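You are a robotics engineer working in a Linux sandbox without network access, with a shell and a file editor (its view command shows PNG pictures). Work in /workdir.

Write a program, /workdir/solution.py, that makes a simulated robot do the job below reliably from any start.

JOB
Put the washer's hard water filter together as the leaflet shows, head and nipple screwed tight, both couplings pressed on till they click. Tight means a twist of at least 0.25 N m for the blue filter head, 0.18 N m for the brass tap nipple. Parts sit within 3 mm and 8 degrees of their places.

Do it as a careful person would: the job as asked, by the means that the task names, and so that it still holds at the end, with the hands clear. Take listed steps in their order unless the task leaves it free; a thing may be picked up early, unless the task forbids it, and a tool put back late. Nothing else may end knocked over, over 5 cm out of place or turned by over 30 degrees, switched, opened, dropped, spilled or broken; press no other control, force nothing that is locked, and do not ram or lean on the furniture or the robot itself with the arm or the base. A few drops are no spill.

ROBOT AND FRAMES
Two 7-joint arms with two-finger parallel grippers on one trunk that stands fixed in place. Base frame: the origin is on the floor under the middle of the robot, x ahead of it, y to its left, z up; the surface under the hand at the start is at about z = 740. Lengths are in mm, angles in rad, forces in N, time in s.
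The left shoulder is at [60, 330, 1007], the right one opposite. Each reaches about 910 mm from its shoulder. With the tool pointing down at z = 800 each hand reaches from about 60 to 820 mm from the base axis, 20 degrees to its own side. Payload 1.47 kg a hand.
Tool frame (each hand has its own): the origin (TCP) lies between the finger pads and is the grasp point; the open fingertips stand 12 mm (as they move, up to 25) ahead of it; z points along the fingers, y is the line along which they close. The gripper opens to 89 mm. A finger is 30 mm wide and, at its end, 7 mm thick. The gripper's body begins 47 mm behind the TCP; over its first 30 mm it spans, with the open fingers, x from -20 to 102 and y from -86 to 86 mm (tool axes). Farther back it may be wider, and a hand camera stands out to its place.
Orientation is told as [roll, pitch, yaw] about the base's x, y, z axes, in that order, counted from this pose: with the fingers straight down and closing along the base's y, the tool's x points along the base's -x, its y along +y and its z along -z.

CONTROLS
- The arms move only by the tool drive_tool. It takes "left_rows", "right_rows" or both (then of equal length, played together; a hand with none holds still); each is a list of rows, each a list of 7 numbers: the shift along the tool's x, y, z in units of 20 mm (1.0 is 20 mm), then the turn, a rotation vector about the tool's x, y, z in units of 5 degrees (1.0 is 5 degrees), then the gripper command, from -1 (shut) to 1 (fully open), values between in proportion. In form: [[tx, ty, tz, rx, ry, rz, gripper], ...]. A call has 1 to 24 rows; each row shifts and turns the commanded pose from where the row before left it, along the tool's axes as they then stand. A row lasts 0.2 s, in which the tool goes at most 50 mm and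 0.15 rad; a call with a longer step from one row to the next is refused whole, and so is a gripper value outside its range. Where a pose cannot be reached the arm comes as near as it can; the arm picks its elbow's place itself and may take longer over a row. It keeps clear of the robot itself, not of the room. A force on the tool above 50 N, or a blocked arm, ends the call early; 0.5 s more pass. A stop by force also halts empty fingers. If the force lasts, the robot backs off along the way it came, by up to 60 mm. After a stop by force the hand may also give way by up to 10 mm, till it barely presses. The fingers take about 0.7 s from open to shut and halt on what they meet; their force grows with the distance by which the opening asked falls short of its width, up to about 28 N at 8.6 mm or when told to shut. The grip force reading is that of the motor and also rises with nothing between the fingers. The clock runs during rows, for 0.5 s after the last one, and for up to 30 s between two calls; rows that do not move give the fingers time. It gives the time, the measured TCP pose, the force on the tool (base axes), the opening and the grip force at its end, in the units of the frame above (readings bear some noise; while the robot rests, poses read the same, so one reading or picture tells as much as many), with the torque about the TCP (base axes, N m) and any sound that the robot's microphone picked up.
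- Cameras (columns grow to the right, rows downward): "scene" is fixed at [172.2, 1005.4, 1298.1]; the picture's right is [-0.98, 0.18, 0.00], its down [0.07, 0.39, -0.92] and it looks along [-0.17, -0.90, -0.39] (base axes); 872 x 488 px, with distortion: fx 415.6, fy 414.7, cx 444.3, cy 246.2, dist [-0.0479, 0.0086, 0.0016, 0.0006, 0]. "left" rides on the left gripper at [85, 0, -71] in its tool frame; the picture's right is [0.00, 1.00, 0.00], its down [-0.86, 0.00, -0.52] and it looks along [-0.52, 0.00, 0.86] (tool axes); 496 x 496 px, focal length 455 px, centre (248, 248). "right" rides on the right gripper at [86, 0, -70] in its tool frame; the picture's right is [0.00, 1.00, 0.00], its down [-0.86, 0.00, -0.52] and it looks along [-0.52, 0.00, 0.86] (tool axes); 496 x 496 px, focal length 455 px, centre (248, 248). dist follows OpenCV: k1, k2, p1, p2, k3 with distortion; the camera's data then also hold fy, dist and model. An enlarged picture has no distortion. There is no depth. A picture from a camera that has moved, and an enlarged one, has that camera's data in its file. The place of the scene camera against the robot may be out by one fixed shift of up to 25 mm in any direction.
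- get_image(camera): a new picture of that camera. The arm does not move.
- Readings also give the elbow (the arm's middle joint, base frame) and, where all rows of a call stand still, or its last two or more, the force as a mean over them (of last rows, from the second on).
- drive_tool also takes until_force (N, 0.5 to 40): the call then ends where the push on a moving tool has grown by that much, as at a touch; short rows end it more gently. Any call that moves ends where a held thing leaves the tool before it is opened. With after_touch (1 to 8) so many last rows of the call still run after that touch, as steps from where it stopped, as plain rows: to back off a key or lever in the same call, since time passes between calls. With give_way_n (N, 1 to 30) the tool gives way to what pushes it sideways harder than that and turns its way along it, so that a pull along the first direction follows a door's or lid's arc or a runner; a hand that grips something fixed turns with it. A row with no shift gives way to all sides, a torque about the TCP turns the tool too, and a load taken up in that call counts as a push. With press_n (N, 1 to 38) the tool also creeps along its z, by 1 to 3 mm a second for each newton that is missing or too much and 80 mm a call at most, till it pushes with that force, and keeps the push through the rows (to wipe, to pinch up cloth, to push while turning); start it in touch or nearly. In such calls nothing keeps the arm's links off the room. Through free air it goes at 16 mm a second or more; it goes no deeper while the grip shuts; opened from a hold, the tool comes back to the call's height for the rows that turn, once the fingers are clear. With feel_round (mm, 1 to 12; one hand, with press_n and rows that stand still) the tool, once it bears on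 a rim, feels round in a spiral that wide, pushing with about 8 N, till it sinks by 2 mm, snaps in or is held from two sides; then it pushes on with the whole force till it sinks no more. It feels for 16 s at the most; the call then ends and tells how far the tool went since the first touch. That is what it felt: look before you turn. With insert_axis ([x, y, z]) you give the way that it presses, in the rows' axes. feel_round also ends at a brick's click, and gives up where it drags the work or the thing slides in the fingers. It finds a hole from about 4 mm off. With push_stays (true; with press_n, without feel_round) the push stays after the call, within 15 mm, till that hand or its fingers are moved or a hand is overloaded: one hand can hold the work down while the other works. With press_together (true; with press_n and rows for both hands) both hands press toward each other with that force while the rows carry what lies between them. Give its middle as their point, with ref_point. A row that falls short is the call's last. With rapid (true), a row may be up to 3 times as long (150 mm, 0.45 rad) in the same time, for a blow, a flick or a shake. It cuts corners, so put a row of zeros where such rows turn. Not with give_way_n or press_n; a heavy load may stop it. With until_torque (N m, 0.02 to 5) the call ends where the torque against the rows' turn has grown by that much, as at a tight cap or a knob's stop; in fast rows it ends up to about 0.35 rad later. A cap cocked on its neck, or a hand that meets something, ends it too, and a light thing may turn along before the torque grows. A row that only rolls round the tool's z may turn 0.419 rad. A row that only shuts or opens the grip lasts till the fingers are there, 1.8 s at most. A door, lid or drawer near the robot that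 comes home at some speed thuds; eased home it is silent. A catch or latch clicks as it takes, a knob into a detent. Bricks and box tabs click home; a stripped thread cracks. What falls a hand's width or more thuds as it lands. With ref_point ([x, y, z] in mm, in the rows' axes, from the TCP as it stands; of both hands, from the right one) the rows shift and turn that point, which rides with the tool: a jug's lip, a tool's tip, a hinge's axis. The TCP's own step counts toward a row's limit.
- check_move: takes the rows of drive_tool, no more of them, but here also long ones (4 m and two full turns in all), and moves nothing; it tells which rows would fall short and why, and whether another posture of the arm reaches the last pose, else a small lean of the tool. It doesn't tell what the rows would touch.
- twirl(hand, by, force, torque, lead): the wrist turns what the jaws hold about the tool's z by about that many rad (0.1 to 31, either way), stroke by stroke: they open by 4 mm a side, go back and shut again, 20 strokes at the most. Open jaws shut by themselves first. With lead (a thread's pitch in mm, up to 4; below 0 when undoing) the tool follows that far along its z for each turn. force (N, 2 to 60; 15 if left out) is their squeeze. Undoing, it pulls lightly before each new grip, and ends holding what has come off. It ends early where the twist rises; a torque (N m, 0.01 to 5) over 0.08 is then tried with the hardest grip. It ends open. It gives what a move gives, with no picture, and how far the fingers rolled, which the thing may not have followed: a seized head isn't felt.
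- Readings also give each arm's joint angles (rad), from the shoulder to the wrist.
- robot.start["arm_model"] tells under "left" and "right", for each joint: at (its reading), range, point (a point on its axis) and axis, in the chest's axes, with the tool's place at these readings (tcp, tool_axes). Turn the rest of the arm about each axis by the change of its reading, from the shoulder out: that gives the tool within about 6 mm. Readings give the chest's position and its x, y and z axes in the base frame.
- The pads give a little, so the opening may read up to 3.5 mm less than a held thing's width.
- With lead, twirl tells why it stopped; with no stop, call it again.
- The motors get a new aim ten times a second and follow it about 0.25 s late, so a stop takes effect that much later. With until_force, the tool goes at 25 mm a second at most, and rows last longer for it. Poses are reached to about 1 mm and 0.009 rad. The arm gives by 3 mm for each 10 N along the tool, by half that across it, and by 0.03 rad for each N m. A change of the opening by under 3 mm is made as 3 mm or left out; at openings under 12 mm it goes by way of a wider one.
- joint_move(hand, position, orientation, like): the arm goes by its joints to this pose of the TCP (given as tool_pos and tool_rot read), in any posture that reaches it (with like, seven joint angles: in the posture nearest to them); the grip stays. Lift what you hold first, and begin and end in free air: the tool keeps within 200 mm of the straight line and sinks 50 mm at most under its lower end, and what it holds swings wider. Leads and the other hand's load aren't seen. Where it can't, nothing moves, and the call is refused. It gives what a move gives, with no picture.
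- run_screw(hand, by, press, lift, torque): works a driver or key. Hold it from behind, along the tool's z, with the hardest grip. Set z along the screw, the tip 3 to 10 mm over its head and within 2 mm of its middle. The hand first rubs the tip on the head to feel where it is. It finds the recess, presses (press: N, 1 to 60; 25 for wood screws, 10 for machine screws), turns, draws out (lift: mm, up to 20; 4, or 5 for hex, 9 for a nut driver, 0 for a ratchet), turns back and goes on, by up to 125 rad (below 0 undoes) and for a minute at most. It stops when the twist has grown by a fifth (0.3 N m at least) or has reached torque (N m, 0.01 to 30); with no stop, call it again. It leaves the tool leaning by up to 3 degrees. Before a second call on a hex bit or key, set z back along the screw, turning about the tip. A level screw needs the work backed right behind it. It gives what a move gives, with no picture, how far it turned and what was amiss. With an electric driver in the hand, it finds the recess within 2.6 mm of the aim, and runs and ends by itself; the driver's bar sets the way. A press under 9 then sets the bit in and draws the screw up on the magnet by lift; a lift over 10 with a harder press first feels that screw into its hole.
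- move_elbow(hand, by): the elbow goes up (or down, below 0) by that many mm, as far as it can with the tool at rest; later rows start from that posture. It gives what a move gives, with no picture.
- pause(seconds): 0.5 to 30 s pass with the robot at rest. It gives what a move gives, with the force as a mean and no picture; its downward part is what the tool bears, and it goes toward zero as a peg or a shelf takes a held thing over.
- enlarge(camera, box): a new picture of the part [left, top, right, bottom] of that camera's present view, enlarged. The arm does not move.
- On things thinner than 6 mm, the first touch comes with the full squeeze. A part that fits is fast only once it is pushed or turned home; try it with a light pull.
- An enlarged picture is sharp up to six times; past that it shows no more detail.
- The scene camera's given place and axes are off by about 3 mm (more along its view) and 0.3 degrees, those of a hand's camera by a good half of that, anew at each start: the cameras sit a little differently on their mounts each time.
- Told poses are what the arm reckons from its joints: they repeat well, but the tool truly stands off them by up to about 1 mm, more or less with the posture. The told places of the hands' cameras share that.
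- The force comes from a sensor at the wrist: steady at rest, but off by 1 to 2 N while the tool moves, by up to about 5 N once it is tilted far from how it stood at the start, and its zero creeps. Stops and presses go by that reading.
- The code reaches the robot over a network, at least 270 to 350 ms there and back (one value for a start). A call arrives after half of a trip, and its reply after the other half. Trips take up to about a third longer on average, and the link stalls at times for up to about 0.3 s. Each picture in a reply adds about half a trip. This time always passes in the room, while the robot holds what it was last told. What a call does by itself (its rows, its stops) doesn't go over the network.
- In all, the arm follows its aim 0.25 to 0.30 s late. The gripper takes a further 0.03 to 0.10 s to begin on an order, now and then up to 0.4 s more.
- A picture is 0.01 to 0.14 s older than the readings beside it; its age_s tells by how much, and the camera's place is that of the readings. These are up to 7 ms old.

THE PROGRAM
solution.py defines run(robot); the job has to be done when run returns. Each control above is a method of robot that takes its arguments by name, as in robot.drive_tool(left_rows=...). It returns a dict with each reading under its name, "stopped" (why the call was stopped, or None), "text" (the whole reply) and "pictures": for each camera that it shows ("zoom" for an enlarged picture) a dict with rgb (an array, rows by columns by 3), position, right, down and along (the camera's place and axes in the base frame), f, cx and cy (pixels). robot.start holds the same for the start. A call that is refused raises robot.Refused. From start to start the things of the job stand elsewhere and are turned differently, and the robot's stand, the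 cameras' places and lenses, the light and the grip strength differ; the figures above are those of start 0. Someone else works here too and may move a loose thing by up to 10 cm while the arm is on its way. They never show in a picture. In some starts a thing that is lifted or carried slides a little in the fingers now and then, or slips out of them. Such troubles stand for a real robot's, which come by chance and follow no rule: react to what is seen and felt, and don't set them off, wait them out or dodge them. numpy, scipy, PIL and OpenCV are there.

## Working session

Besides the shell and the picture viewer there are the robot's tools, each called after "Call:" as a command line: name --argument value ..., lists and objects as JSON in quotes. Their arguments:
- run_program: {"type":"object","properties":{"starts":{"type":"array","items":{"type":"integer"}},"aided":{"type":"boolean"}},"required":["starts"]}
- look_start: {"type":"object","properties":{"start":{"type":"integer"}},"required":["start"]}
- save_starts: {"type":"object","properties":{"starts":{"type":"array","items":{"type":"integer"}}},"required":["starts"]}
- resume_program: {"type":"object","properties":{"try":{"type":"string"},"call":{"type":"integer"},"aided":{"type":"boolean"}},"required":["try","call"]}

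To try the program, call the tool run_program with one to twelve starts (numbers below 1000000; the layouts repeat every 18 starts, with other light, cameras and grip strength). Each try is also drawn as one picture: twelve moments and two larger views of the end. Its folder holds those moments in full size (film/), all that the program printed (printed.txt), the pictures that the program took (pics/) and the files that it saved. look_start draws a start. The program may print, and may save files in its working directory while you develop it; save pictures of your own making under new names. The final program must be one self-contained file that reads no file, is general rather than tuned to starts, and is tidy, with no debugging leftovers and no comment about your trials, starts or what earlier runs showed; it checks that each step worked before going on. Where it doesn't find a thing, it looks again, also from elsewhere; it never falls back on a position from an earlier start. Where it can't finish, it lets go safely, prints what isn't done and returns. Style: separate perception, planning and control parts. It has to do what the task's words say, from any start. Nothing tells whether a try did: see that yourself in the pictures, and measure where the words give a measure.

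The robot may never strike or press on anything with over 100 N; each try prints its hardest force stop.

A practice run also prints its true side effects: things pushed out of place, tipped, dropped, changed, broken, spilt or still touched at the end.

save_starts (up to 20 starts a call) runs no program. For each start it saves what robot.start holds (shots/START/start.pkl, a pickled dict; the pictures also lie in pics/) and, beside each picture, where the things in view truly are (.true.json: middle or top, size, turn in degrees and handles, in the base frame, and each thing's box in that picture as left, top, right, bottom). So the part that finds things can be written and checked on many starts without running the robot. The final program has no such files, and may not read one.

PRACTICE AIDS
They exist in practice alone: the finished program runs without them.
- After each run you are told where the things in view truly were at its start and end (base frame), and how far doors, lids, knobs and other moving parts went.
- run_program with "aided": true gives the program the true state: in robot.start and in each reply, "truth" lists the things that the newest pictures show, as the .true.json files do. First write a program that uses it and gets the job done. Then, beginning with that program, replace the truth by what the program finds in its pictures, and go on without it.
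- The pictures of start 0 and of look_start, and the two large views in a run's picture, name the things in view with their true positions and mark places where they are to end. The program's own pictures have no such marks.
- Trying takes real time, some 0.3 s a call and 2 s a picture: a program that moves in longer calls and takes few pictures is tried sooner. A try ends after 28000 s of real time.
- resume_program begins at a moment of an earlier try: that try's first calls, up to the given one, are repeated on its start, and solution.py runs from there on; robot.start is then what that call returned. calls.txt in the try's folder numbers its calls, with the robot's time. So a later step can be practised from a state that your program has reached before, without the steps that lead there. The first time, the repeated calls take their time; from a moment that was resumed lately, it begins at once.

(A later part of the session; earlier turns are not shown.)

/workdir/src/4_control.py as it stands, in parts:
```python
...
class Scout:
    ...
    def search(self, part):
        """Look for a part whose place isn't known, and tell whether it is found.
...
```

Call:
run_program --starts '[312,313,314,315,316,317,318,319,320,321,322,323]'

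```text
start 312: the program ran to its end; ended at 940 s after 417 calls; force stops 0; side effects: none; picture: runs/059_start312/film.png
truly, at the start (base frame, mm): clear filter bowl middle [630.0, -109.0, 791.0], turned -92.0 degrees; steel strainer middle [452.0, -100.0, 746.0], turned 119.0 degrees; white pleated cartridge middle [676.0, -233.0, 758.0], turned -46.0 degrees; green divider middle [581.0, 12.0, 746.0], turned -169.0 degrees; orange descaler cartridge middle [466.0, -175.0, 753.0], turned -162.0 degrees; black sealing ring middle [700.0, 13.0, 755.0], turned -91.0 degrees; red screen washer middle [508.0, -76.0, 747.0], turned -164.0 degrees; blue filter head middle [661.0, -382.0, 755.0], turned -74.0 degrees; brass tap nipple middle [543.0, -197.0, 754.0], turned -12.0 degrees; yellow hose coupling middle [708.0, -163.0, 752.0], turned 178.0 degrees; grey hose coupling middle [454.0, -358.0, 752.0], turned 86.0 degrees
truly, at the end (base frame, mm): clear filter bowl middle [483.0, 38.0, 791.0], turned 74.0 degrees; steel strainer middle [478.0, 19.0, 758.0], turned 118.0 degrees; white pleated cartridge middle [478.0, 19.0, 782.0], turned -46.0 degrees; green divider middle [478.0, 19.0, 806.0], turned -173.0 degrees; orange descaler cartridge middle [478.0, 19.0, 825.0], turned -148.0 degrees; black sealing ring middle [478.0, 19.0, 828.0], turned -97.0 degrees; red screen washer middle [478.0, 18.0, 857.0], turned -165.0 degrees; blue filter head middle [478.0, 19.0, 846.0], turned -84.0 degrees; grey hose coupling middle [493.0, 73.0, 775.0], turned 151.0 degrees
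Trying again: the fingers missed the filter bowl.
Trying again: the filter bowl is not where it was.
The filter is put together.

start 313: the program ran to its end; ended at 905 s after 396 calls; force stops 0; side effects: none; picture: runs/059_start313/film.png
truly, at the start (base frame, mm): clear filter bowl middle [551.0, -101.0, 791.0], turned 41.0 degrees; steel strainer middle [428.0, -184.0, 746.0], turned 60.0 degrees; white pleated cartridge middle [589.0, 191.0, 758.0], turned -177.0 degrees; green divider middle [382.0, 59.0, 746.0], turned -66.0 degrees; orange descaler cartridge middle [669.0, -173.0, 753.0], turned 135.0 degrees; black sealing ring middle [717.0, 7.0, 755.0], turned -120.0 degrees; red screen washer middle [373.0, -126.0, 747.0], turned 120.0 degrees; blue filter head middle [537.0, 30.0, 755.0], turned 124.0 degrees; brass tap nipple middle [748.0, -89.0, 754.0], turned 107.0 degrees; yellow hose coupling middle [558.0, -245.0, 752.0], turned 148.0 degrees; grey hose coupling middle [549.0, -403.0, 752.0], turned 104.0 degrees; wooden ring rest middle [717.0, 7.0, 746.0], turned -120.0 degrees; white guide roller middle [640.0, 420.0, 748.0], turned -90.0 degrees
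truly, at the end (base frame, mm): clear filter bowl middle [446.0, -39.0, 791.0], turned 75.0 degrees; steel strainer middle [441.0, -58.0, 758.0], turned 60.0 degrees; white pleated cartridge middle [440.0, -58.0, 782.0], turned -176.0 degrees; green divider middle [440.0, -58.0, 806.0], turned -60.0 degrees; orange descaler cartridge middle [440.0, -58.0, 825.0], turned 135.0 degrees; black sealing ring middle [440.0, -59.0, 828.0], turned -112.0 degrees; red screen washer middle [441.0, -58.0, 857.0], turned 119.0 degrees; blue filter head middle [441.0, -58.0, 846.0], turned 110.0 degrees; brass tap nipple middle [441.0, -58.0, 872.0], turned 50.0 degrees; grey hose coupling middle [455.0, -4.0, 775.0], turned 151.0 degrees
The filter is put together.

start 314: the program ran to its end; ended at 988 s after 416 calls; force stops 0; side effects: none; picture: runs/059_start314/film.png
truly, at the start (base frame, mm): clear filter bowl middle [521.0, -107.0, 791.0], turned -37.0 degrees; steel strainer middle [558.0, 8.0, 746.0], turned 129.0 degrees; white pleated cartridge middle [495.0, 92.0, 758.0], turned 153.0 degrees; green divider middle [734.0, -261.0, 746.0], turned -144.0 degrees; orange descaler cartridge middle [668.0, -148.0, 753.0], turned 153.0 degrees; black sealing ring middle [622.0, 102.0, 755.0], turned -98.0 degrees; red screen washer middle [744.0, -356.0, 747.0], turned -15.0 degrees; blue filter head middle [631.0, -274.0, 755.0], turned 87.0 degrees; brass tap nipple middle [756.0, -174.0, 754.0], turned -119.0 degrees; yellow hose coupling middle [738.0, -93.0, 752.0], turned 1.0 degrees; grey hose coupling middle [506.0, -295.0, 752.0], turned -115.0 degrees; wooden ring rest middle [622.0, 102.0, 746.0], turned -98.0 degrees
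truly, at the end (base frame, mm): clear filter bowl middle [506.0, -104.0, 791.0], turned 73.0 degrees; steel strainer middle [500.0, -123.0, 758.0], turned 133.0 degrees; white pleated cartridge middle [500.0, -123.0, 782.0], turned 153.0 degrees; green divider middle [500.0, -124.0, 806.0], turned -145.0 degrees; orange descaler cartridge middle [499.0, -124.0, 825.0], turned 147.0 degrees; black sealing ring middle [500.0, -123.0, 828.0], turned -114.0 degrees; blue filter head middle [500.0, -123.0, 846.0], turned 77.0 degrees; yellow hose coupling middle [500.0, -123.0, 898.0], turned 103.0 degrees; grey hose coupling middle [517.0, -70.0, 775.0], turned 177.0 degrees
Trying again: the fingers missed the filter bowl.
Trying again: the filter bowl is not where it was.
The filter is put together.

start 315: the program ran to its end; ended at 855 s after 378 calls; force stops 0; side effects: none; picture: runs/059_start315/film.png
truly, at the start (base frame, mm): clear filter bowl middle [473.0, -362.0, 791.0], turned 57.0 degrees; steel strainer middle [448.0, 104.0, 746.0], turned 106.0 degrees; white pleated cartridge middle [400.0, -25.0, 758.0], turned 108.0 degrees; green divider middle [521.0, -232.0, 746.0], turned -121.0 degrees; orange descaler cartridge middle [585.0, 201.0, 753.0], turned -41.0 degrees; black sealing ring middle [607.0, 67.0, 755.0], turned -74.0 degrees; red screen washer middle [454.0, 16.0, 747.0], turned -67.0 degrees; blue filter head middle [615.0, -146.0, 755.0], turned 11.0 degrees; brass tap nipple middle [543.0, -75.0, 754.0], turned 125.0 degrees; yellow hose coupling middle [407.0, -156.0, 752.0], turned 172.0 degrees; grey hose coupling middle [527.0, -170.0, 752.0], turned -109.0 degrees; wooden ring rest middle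 [607.0, 67.0, 746.0], turned -74.0 degrees
truly, at the end (base frame, mm): clear filter bowl middle [388.0, 195.0, 791.0], turned 78.0 degrees; steel strainer middle [384.0, 176.0, 758.0], turned 109.0 degrees; white pleated cartridge middle [385.0, 175.0, 782.0], turned 117.0 degrees; green divider middle [384.0, 176.0, 806.0], turned -119.0 degrees; orange descaler cartridge middle [384.0, 175.0, 825.0], turned -40.0 degrees; black sealing ring middle [385.0, 175.0, 828.0], turned -70.0 degrees; red screen washer middle [384.0, 176.0, 857.0], turned -61.0 degrees; blue filter head middle [384.0, 175.0, 846.0], turned 0.0 degrees; brass tap nipple middle [384.0, 175.0, 872.0], turned 76.0 degrees; yellow hose coupling middle [384.0, 175.0, 898.0], turned 108.0 degrees; grey hose coupling middle [396.0, 230.0, 775.0], turned 124.0 degrees
The filter is put together.

start 316: the program ran to its end; ended at 1002 s after 453 calls; force stops 0; side effects: none; picture: runs/059_start316/film.png
truly, at the start (base frame, mm): clear filter bowl middle [637.0, 179.0, 791.0], turned 166.0 degrees; steel strainer middle [435.0, 157.0, 746.0], turned -30.0 degrees; white pleated cartridge middle [536.0, -108.0, 758.0], turned 129.0 degrees; green divider middle [412.0, -23.0, 746.0], turned 111.0 degrees; orange descaler cartridge middle [494.0, -12.0, 753.0], turned 57.0 degrees; black sealing ring middle [635.0, -16.0, 755.0], turned -104.0 degrees; red screen washer middle [463.0, 73.0, 747.0], turned -126.0 degrees; blue filter head middle [623.0, -174.0, 755.0], turned -144.0 degrees; brass tap nipple middle [459.0, -261.0, 754.0], turned 17.0 degrees; yellow hose coupling middle [588.0, -357.0, 752.0], turned -156.0 degrees; grey hose coupling middle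 [575.0, -436.0, 752.0], turned -103.0 degrees; wooden ring rest middle [635.0, -16.0, 746.0], turned -104.0 degrees
truly, at the end (base frame, mm): clear filter bowl middle [446.0, -125.0, 791.0], turned 74.0 degrees; steel strainer middle [441.0, -145.0, 758.0], turned -22.0 degrees; white pleated cartridge middle [441.0, -145.0, 782.0], turned 128.0 degrees; green divider middle [441.0, -145.0, 806.0], turned 105.0 degrees; orange descaler cartridge middle [441.0, -145.0, 825.0], turned 60.0 degrees; black sealing ring middle [441.0, -145.0, 828.0], turned -102.0 degrees; red screen washer middle [442.0, -145.0, 857.0], turned -123.0 degrees; blue filter head middle [441.0, -145.0, 846.0], turned -159.0 degrees; yellow hose coupling middle [441.0, -145.0, 898.0], turned 106.0 degrees; grey hose coupling middle [456.0, -91.0, 775.0], turned 136.0 degrees
The filter is put together.

start 317: the program ran to its end; ended at 943 s after 399 calls; force stops 0; side effects: none; picture: runs/059_start317/film.png
truly, at the start (base frame, mm): clear filter bowl middle [349.0, -226.0, 791.0], turned 73.0 degrees; steel strainer middle [267.0, -239.0, 746.0], turned -102.0 degrees; white pleated cartridge middle [553.0, -189.0, 758.0], turned 146.0 degrees; green divider middle [369.0, -92.0, 746.0], turned -137.0 degrees; orange descaler cartridge middle [469.0, -84.0, 753.0], turned -89.0 degrees; black sealing ring middle [569.0, -9.0, 755.0], turned -90.0 degrees; red screen washer middle [353.0, -395.0, 747.0], turned -34.0 degrees; blue filter head middle [555.0, -413.0, 755.0], turned -121.0 degrees; brass tap nipple middle [412.0, -336.0, 754.0], turned 72.0 degrees; yellow hose coupling middle [436.0, -194.0, 752.0], turned 163.0 degrees; grey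 hose coupling middle [282.0, -346.0, 752.0], turned 144.0 degrees; wooden ring rest middle [569.0, -9.0, 746.0], turned -90.0 degrees
truly, at the end (base frame, mm): clear filter bowl middle [425.0, 56.0, 791.0], turned 73.0 degrees; steel strainer middle [420.0, 37.0, 758.0], turned -113.0 degrees; white pleated cartridge middle [420.0, 38.0, 782.0], turned 144.0 degrees; green divider middle [420.0, 38.0, 806.0], turned -135.0 degrees; orange descaler cartridge middle [420.0, 38.0, 825.0], turned -93.0 degrees; black sealing ring middle [420.0, 37.0, 828.0], turned -84.0 degrees; blue filter head middle [420.0, 37.0, 846.0], turned -134.0 degrees; brass tap nipple middle [420.0, 37.0, 872.0], turned 49.0 degrees; yellow hose coupling middle [420.0, 37.0, 898.0], turned -47.0 degrees; grey hose coupling middle [436.0, 91.0, 775.0], turned 118.0 degrees; white guide roller middle [540.0, 470.0, 748.0], turned -90.0 degrees; white guide roller middle [540.0, 420.0, 748.0], turned -90.0 degrees
Trying again: the filter bowl is not where it was.
The filter is put together.

start 318: the program ran to its end; ended at 1170 s after 513 calls; force stops 0; side effects: none; picture: runs/059_start318/film.png
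truly, at the start (base frame, mm): clear filter bowl middle [508.0, -300.0, 791.0], turned 99.0 degrees; steel strainer middle [556.0, 55.0, 746.0], turned -25.0 degrees; white pleated cartridge middle [455.0, 23.0, 758.0], turned 173.0 degrees; green divider middle [439.0, -47.0, 746.0], turned -24.0 degrees; orange descaler cartridge middle [659.0, -246.0, 753.0], turned 178.0 degrees; black sealing ring middle [558.0, -87.0, 755.0], turned -94.0 degrees; red screen washer middle [376.0, -409.0, 747.0], turned -71.0 degrees; blue filter head middle [488.0, -448.0, 755.0], turned -47.0 degrees; brass tap nipple middle [609.0, -510.0, 754.0], turned 134.0 degrees; yellow hose coupling middle [519.0, -174.0, 752.0], turned 111.0 degrees; grey hose coupling middle [433.0, -114.0, 752.0], turned -65.0 degrees; wooden ring rest middle [558.0, -87.0, 746.0], turned -94.0 degrees
truly, at the end (base frame, mm): clear filter bowl middle [455.0, 147.0, 791.0], turned 62.0 degrees; steel strainer middle [446.0, 130.0, 758.0], turned -34.0 degrees; white pleated cartridge middle [446.0, 130.0, 782.0], turned 171.0 degrees; green divider middle [446.0, 130.0, 806.0], turned -33.0 degrees; orange descaler cartridge middle [446.0, 130.0, 825.0], turned 165.0 degrees; black sealing ring middle [446.0, 130.0, 828.0], turned 168.0 degrees; blue filter head middle [446.0, 129.0, 846.0], turned -54.0 degrees; brass tap nipple middle [446.0, 129.0, 872.0], turned 52.0 degrees; yellow hose coupling middle [446.0, 129.0, 898.0], turned -76.0 degrees; grey hose coupling middle [472.0, 179.0, 775.0], turned -70.0 degrees
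Trying again: the sealing ring has slipped.
Trying again: the sealing ring has slipped.
Trying again: the sealing ring sat askew.
Trying again: the yellow coupling has slipped.
The filter is put together.

start 319: the program ran to its end; ended at 1120 s after 492 calls; force stops 0; side effects: none; picture: runs/059_start319/film.png
truly, at the start (base frame, mm): clear filter bowl middle [562.0, -154.0, 791.0], turned 52.0 degrees; steel strainer middle [626.0, 74.0, 746.0], turned 143.0 degrees; white pleated cartridge middle [524.0, 90.0, 758.0], turned -138.0 degrees; green divider middle [354.0, 16.0, 746.0], turned 86.0 degrees; orange descaler cartridge middle [349.0, -229.0, 753.0], turned 37.0 degrees; black sealing ring middle [554.0, -28.0, 755.0], turned -115.0 degrees; red screen washer middle [564.0, -266.0, 747.0], turned 65.0 degrees; blue filter head middle [396.0, -52.0, 755.0], turned -176.0 degrees; brass tap nipple middle [480.0, -402.0, 754.0], turned 15.0 degrees; yellow hose coupling middle [685.0, -410.0, 752.0], turned 24.0 degrees; grey hose coupling middle [580.0, -359.0, 752.0], turned -119.0 degrees; wooden ring rest middle [554.0, -28.0, 746.0], turned -115.0 degrees; leaflet middle [797.0, -148.0, 873.0], turned -87.0 degrees
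truly, at the end (base frame, mm): clear filter bowl middle [411.0, 157.0, 791.0], turned 74.0 degrees; steel strainer middle [406.0, 138.0, 758.0], turned 145.0 degrees; white pleated cartridge middle [406.0, 138.0, 782.0], turned -130.0 degrees; green divider middle [406.0, 138.0, 806.0], turned 80.0 degrees; black sealing ring middle [406.0, 138.0, 828.0], turned -109.0 degrees; blue filter head middle [406.0, 138.0, 846.0], turned 172.0 degrees; brass tap nipple middle [406.0, 138.0, 872.0], turned 77.0 degrees; yellow hose coupling middle [406.0, 138.0, 898.0], turned -14.0 degrees; grey hose coupling middle [421.0, 192.0, 775.0], turned -60.0 degrees
Trying again: the steel strainer has slipped.
Trying again: the green divider has slipped.
The filter is put together.

start 320: the program ran to its end; ended at 1044 s after 469 calls; force stops 0; side effects: none; picture: runs/059_start320/film.png
truly, at the start (base frame, mm): clear filter bowl middle [363.0, -96.0, 791.0], turned -15.0 degrees; steel strainer middle [439.0, -242.0, 746.0], turned -74.0 degrees; white pleated cartridge middle [355.0, -5.0, 758.0], turned 7.0 degrees; green divider middle [508.0, -163.0, 746.0], turned -20.0 degrees; orange descaler cartridge middle [482.0, -54.0, 753.0], turned -169.0 degrees; black sealing ring middle [630.0, 86.0, 755.0], turned -117.0 degrees; red screen washer middle [582.0, -204.0, 747.0], turned -148.0 degrees; blue filter head middle [627.0, -280.0, 755.0], turned -86.0 degrees; brass tap nipple middle [608.0, -106.0, 754.0], turned -15.0 degrees; yellow hose coupling middle [335.0, -396.0, 752.0], turned -118.0 degrees; grey hose coupling middle [370.0, -199.0, 752.0], turned 150.0 degrees; wooden ring rest middle [630.0, 86.0, 746.0], turned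 -117.0 degrees; leaflet middle [811.0, -72.0, 873.0], turned -94.0 degrees
truly, at the end (base frame, mm): clear filter bowl middle [449.0, 97.0, 791.0], turned 74.0 degrees; steel strainer middle [444.0, 78.0, 758.0], turned -73.0 degrees; white pleated cartridge middle [444.0, 77.0, 782.0], turned 2.0 degrees; green divider middle [443.0, 77.0, 806.0], turned -23.0 degrees; orange descaler cartridge middle [443.0, 77.0, 825.0], turned -170.0 degrees; black sealing ring middle [443.0, 78.0, 828.0], turned -111.0 degrees; brass tap nipple middle [443.0, 78.0, 872.0], turned -101.0 degrees; grey hose coupling middle [459.0, 131.0, 775.0], turned -1.0 degrees
The filter is put together.

start 321: the program ran to its end; ended at 1044 s after 465 calls; force stops 0; side effects: none; picture: runs/059_start321/film.png
truly, at the start (base frame, mm): clear filter bowl middle [563.0, -153.0, 791.0], turned 83.0 degrees; steel strainer middle [388.0, -145.0, 746.0], turned 91.0 degrees; white pleated cartridge middle [531.0, 224.0, 758.0], turned 39.0 degrees; green divider middle [407.0, -210.0, 746.0], turned -133.0 degrees; orange descaler cartridge middle [652.0, -81.0, 753.0], turned -39.0 degrees; black sealing ring middle [646.0, 10.0, 755.0], turned -61.0 degrees; red screen washer middle [510.0, -366.0, 747.0], turned 88.0 degrees; blue filter head middle [425.0, -47.0, 755.0], turned -168.0 degrees; brass tap nipple middle [640.0, -240.0, 754.0], turned -24.0 degrees; yellow hose coupling middle [506.0, -305.0, 752.0], turned -113.0 degrees; grey hose coupling middle [645.0, -316.0, 752.0], turned -40.0 degrees; wooden ring rest middle [646.0, 10.0, 746.0], turned -61.0 degrees; leaflet middle [864.0, -77.0, 873.0], turned -93.0 degrees; white guide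 roller middle [640.0, 420.0, 748.0], turned -90.0 degrees
truly, at the end (base frame, mm): clear filter bowl middle [448.0, 99.0, 791.0], turned 73.0 degrees; steel strainer middle [442.0, 80.0, 758.0], turned 83.0 degrees; white pleated cartridge middle [442.0, 80.0, 782.0], turned 34.0 degrees; green divider middle [442.0, 80.0, 806.0], turned -135.0 degrees; orange descaler cartridge middle [442.0, 80.0, 825.0], turned -44.0 degrees; black sealing ring middle [442.0, 80.0, 828.0], turned -62.0 degrees; blue filter head middle [442.0, 80.0, 846.0], turned -180.0 degrees; grey hose coupling middle [459.0, 133.0, 775.0], turned 0.0 degrees
Trying again: the fingers missed the filter bowl.
Trying again: the filter bowl is not where it was.
The filter is put together.

start 322: the program ran to its end; ended at 773 s after 368 calls; force stops 0; side effects: none; picture: runs/059_start322/film.png
truly, at the start (base frame, mm): clear filter bowl middle [569.0, -373.0, 791.0], turned -110.0 degrees; steel strainer middle [374.0, -199.0, 746.0], turned 130.0 degrees; white pleated cartridge middle [378.0, 74.0, 758.0], turned -22.0 degrees; green divider middle [295.0, -79.0, 746.0], turned -161.0 degrees; orange descaler cartridge middle [486.0, -158.0, 753.0], turned -66.0 degrees; black sealing ring middle [480.0, 33.0, 755.0], turned -94.0 degrees; red screen washer middle [356.0, -317.0, 747.0], turned -84.0 degrees; blue filter head middle [421.0, -69.0, 755.0], turned 68.0 degrees; brass tap nipple middle [282.0, -387.0, 754.0], turned -13.0 degrees; yellow hose coupling middle [440.0, -272.0, 752.0], turned -65.0 degrees; grey hose coupling middle [528.0, -52.0, 752.0], turned -144.0 degrees; wooden ring rest middle [480.0, 33.0, 746.0], turned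 -94.0 degrees; leaflet middle [795.0, -67.0, 873.0], turned -77.0 degrees
truly, at the end (base frame, mm): clear filter bowl middle [366.0, 200.0, 791.0], turned 76.0 degrees; steel strainer middle [362.0, 181.0, 758.0], turned 126.0 degrees; white pleated cartridge middle [362.0, 181.0, 782.0], turned -24.0 degrees; green divider middle [362.0, 180.0, 806.0], turned -166.0 degrees; black sealing ring middle [362.0, 180.0, 828.0], turned -105.0 degrees; red screen washer middle [482.0, 31.0, 755.0], turned -60.0 degrees; blue filter head middle [361.0, 180.0, 846.0], turned 55.0 degrees; brass tap nipple middle [282.0, -387.0, 754.0], turned -13.0 degrees; grey hose coupling middle [528.0, -52.0, 752.0], turned -144.0 degrees; white guide roller middle [540.0, 520.0, 748.0], turned -90.0 degrees; white guide roller middle [540.0, 470.0, 748.0], turned -90.0 degrees; white guide roller middle [540.0, 420.0, 748.0], turned -90.0 degrees
Trying again: the fingers missed the steel strainer.
Trying again: the steel strainer is not where it was.
Trying again: the screen washer has slipped.
Trying again: no way to handle the screen washer.
Trying again: no way to handle the screen washer.
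Trying again: no way to handle the screen washer.
Trying again: no way to handle the screen washer.
Trying again: no way to handle the screen washer.
Trying again: no way to handle the screen washer.
Trying again: no way to handle the screen washer.
Trying again: no way to handle the screen washer.
Trying again: no way to handle the screen washer.
Trying again: no way to handle the screen washer.
Trying again: no way to handle the screen washer.
Giving up: too many tries.
Not fitted: screen washer, tap nipple, yellow coupling, grey coupling.

start 323: the program ran to its end; ended at 883 s after 383 calls; force stops 0; side effects: none; picture: runs/059_start323/film.png
truly, at the start (base frame, mm): clear filter bowl middle [402.0, -53.0, 791.0], turned -22.0 degrees; steel strainer middle [407.0, -203.0, 746.0], turned -70.0 degrees; white pleated cartridge middle [397.0, 179.0, 758.0], turned 128.0 degrees; green divider middle [495.0, 106.0, 746.0], turned 16.0 degrees; orange descaler cartridge middle [634.0, -99.0, 753.0], turned -28.0 degrees; black sealing ring middle [583.0, 34.0, 755.0], turned -98.0 degrees; red screen washer middle [604.0, -272.0, 747.0], turned -65.0 degrees; blue filter head middle [527.0, -402.0, 755.0], turned 49.0 degrees; brass tap nipple middle [476.0, -263.0, 754.0], turned -26.0 degrees; yellow hose coupling middle [557.0, -186.0, 752.0], turned 151.0 degrees; grey hose coupling middle [556.0, -114.0, 752.0], turned -76.0 degrees; wooden ring rest middle [583.0, 34.0, 746.0], turned -98.0 degrees
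truly, at the end (base frame, mm): clear filter bowl middle [449.0, -24.0, 791.0], turned 77.0 degrees; steel strainer middle [445.0, -43.0, 758.0], turned -81.0 degrees; white pleated cartridge middle [444.0, -43.0, 782.0], turned 130.0 degrees; green divider middle [445.0, -43.0, 806.0], turned 15.0 degrees; orange descaler cartridge middle [445.0, -43.0, 825.0], turned -27.0 degrees; black sealing ring middle [444.0, -44.0, 828.0], turned -101.0 degrees; blue filter head middle [445.0, -43.0, 846.0], turned 44.0 degrees; yellow hose coupling middle [445.0, -43.0, 898.0], turned 107.0 degrees; grey hose coupling middle [458.0, 11.0, 775.0], turned 156.0 degrees
The filter is put together.
```

```bash
cd /workdir; grep -n "washer" runs/059_start322/log.txt | cut -c1-175 | sed -n 1,24p; cut -d' ' -f1,2 runs/059_start322/ckpt.txt | tr '\n' ' '
```

```text
18:  19   34.8   identify p13 screen washer m0.84 at [ 353.5 -318.   747. ] tilt 0.0 h-0 moved [-0.4 -0.  -0. ] 
299: 247  541.3 FIT screen washer
301: 247  541.3 TAKE right screen washer cost 6.3
305: 251  552.1   recheck p73 screen washer m0.81 at [ 355.3 -317.4  747. ] tilt 0.0 h-0 moved [ 1.7  0.6 -0. ] 
310: 255  561.2 SEAT right screen washer
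313: 257  565.1 TROUBLE Trouble the screen washer has slipped
316: 258  566.1 FIT screen washer
319: 262  572.5   identify p75 screen washer m0.60 at [489.6  27.7 747. ] tilt 0.0 h0 moved [0.7 0.3 0. ] 
321: 265  578.4   identify p77 screen washer m0.60 at [486.4  29.2 747. ] tilt 0.0 h-0 moved [1.5 0.6 0. ] 
326: 271  589.1   identify p79 screen washer m0.60 at [489.5  33.2 747. ] tilt 0.0 h-0 moved [ 2.4 -0.1 -0. ] 
330: 275  597.0 TROUBLE NoWay no way to handle the screen washer
332: 275  597.0 FIT screen washer
333: 275  597.0 MAKE_ROOM screen washer
335: 278  600.9   identify p83 screen washer m0.63 at [488.4  30.5 747. ] tilt 0.0 h0 moved [-0.8 -0.2  0. ] 
337: 278  600.9 TROUBLE NoWay no way to handle the screen washer
339: 278  600.9 FIT screen washer
341: 281  606.0   identify p85 screen washer m0.62 at [488.4  30.6 747. ] tilt 0.0 h0 moved [-0.4  0.1  0. ] 
343: 281  606.0 TROUBLE NoWay no way to handle the screen washer
345: 281  606.0 FIT screen washer
346: 283  606.0   identify p87 screen washer m0.61 at [487.3  30.5 747. ] tilt 0.0 h0 moved [-1.2  0.1  0. ] 
349: 287  618.6   identify p89 screen washer m0.61 at [487.4  28.7 747. ] tilt 0.0 h-0 moved [2.3 0.  0. ] 
353: 292  629.5   identify p91 screen washer m0.61 at [489.7  33.4 747. ] tilt 0.0 h-0 moved [ 2.8  0.3 -0. ] 
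357: 296  636.5 TROUBLE NoWay no way to handle the screen washer
359: 296  636.5 FIT screen washer
28 fit 68 fit 73 fit 86 seat 100 fit 107 seat 122 fit 131 seat 145 fit 152 seat 166 fit 170 fit 176 seat 201 fit 209 seat 221 screw 247 fit 255 seat 258 fit 275 fit 278 fit 281 fit 296 fit 312 fit 328 fit 331 fit 346 fit 362 fit 365 fit 
```

```bash
cd /workdir && python3 dev/show.py 059_start322 76 77 79 83 -s 420 -c 4 -n
```

```text
(no output)
```

View /tmp/a.png

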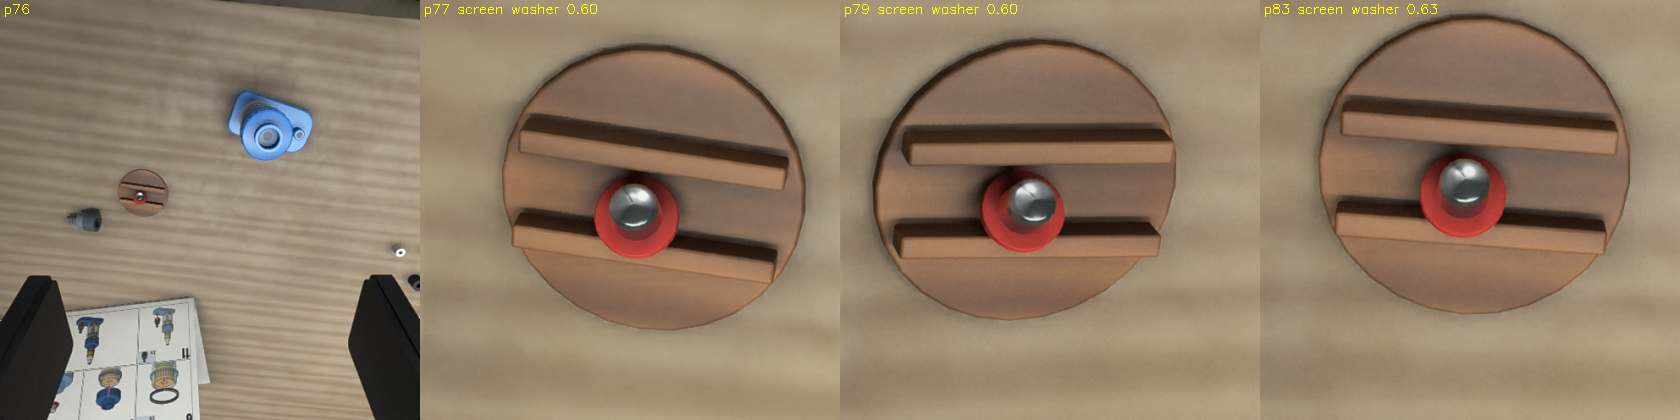

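```bash
cd /workdir && python3 - <<'E'
import glob,re,numpy as np
for f in sorted(glob.glob('runs/*/log.txt')):
    run=f.split('/')[1]
    if run[:3] in('058',) : continue
    L=open(f).read().splitlines()
    pr=open(f.replace('log.txt','printed.txt')).read()
    if 'resume' in pr or 'DROP' in pr: continue
    pos={}
    for i,l in enumerate(L):
        m=re.search(r'(recheck|identify) p\d+ (.*?) m[\d.]+ at \[(.*?)\] tilt ([\d.]+)',l)
        if m: pos[m[2]]=np.array(m[3].split(),float)
        m=re.search(r'TROUBLE \w+ the (.*) has slipped',l)
        if m:
            part=m[1]; nxt=None
            for k in L[i+1:i+60]:
                q=re.search(r'identify p\d+ '+part+r' m([\d.]+) at \[(.*?)\] tilt ([\d.]+)',k)
                if q and float(q[1])>.5: nxt=(np.array(q[2].split(),float),q[3]);break
            ctx=[x for x in L[max(0,i-8):i] if re.search(r' [A-Z_]{4,} ',x)]
            c=ctx[-1].split()[2] if ctx else ''
            if nxt is not None and part in pos and 'filter bowl' in pos:
                print(run[:3],run[9:],part[:12].ljust(12),c.ljust(8),'from pick %3d'%np.linalg.norm((nxt[0]-pos[part])[:2]),'from bowl %3d'%np.linalg.norm((nxt[0]-pos['filter bowl'])[:2]),'tilt',nxt[1])
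            else: print(run[:3],run[9:],part[:12].ljust(12),c.ljust(8),'?')
E
```

```text
022 0 orange cartr SEAT     from pick  27 from bowl  87 tilt 0.0
022 3 sealing ring TAKE     from pick   0 from bowl 212 tilt 0.0
022 3 sealing ring SEAT     ?
022 5 sealing ring          from pick  10 from bowl 244 tilt 0.0
024 34 grey couplin          from pick   3 from bowl 337 tilt 0.0
024 38 grey couplin          from pick 198 from bowl 141 tilt 101.6
029 40 tap nipple   REFUSED  from pick   7 from bowl 297 tilt 114.9
029 41 filter bowl  SET_DOWN from pick  73 from bowl  73 tilt 0.0
029 48 filter head  SEAT     from pick 542 from bowl 141 tilt 0.0
031 103 sealing ring TAKE_OFF ?
031 103 sealing ring TAKE_OFF ?
031 103 sealing ring SEAT     ?
031 113 yellow coupl SET_DOWN from pick 219 from bowl 410 tilt 102.0
031 115 yellow coupl REFUSED  from pick   3 from bowl 223 tilt 100.4
031 98 yellow coupl TAKE     from pick   9 from bowl 206 tilt 100.9
035 201 grey couplin SET_DOWN from pick 206 from bowl  92 tilt 0.0
035 205 tap nipple   SET_DOWN from pick   6 from bowl 313 tilt 113.9
040 225 filter bowl  TAKE     from pick   6 from bowl   6 tilt 0.0
040 225 yellow coupl SET_DOWN from pick 171 from bowl 195 tilt 101.3
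040 229 green divide SEAT     from pick  50 from bowl  65 tilt 0.0
040 229 grey couplin REFUSED  from pick 122 from bowl 183 tilt 99.1
040 232 filter bowl  SET_DOWN from pick 124 from bowl 124 tilt 0.0
040 234 tap nipple   TAKE     from pick   3 from bowl 236 tilt 113.2
041 236 sealing ring TAKE_OFF ?
041 236 grey couplin SET_DOWN from pick 126 from bowl 178 tilt 0.0
041 238 steel strain TAKE     from pick   0 from bowl 245 tilt 0.0
041 238 tap nipple   TAKE     from pick   0 from bowl 312 tilt 0.0
041 238 yellow coupl TAKE     from pick  12 from bowl 177 tilt 101.5
047 9 filter bowl  SET_DOWN from pick 154 from bowl 154 tilt 0.0
047 9 filter bowl  TAKE     from pick 154 from bowl 154 tilt 0.0
047 9 filter head  REFUSED  ?
048 2 steel strain SET_DOWN from pick  41 from bowl 189 tilt 0.0
048 2 steel strain SET_DOWN from pick  41 from bowl 189 tilt 0.0
050 261 tap nipple            from pick   2 from bowl 297 tilt 113.3
050 267 tap nipple   SEAT     from pick   3 from bowl 217 tilt 0.0
050 267 grey couplin REFUSED  from pick 161 from bowl 348 tilt 103.7
050 268 filter bowl  SET_DOWN from pick  75 from bowl  75 tilt 0.0
050 268 tap nipple   TAKE     from pick  23 from bowl 295 tilt 91.4
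050 270 sealing ring SEAT     ?
051 273 orange cartr SEAT     from pick 425 from bowl 350 tilt 92.5
051 277 white cartri SEAT     from pick  23 from bowl 282 tilt 87.5
051 277 orange cartr TAKE     from pick  17 from bowl 264 tilt 0.0
052 273 orange cartr SEAT     ?
059 318 sealing ring TAKE_OFF ?
059 318 sealing ring TAKE_OFF ?
059 318 yellow coupl SEAT     from pick 333 from bowl  50 tilt 0.0
059 319 steel strain SEAT     from pick  24 from bowl 208 tilt 0.0
059 319 green divide SEAT     from pick  81 from bowl  52 tilt 180.0
059 322 screen washe SEAT     from pick 370 from bowl 199 tilt 0.0
```

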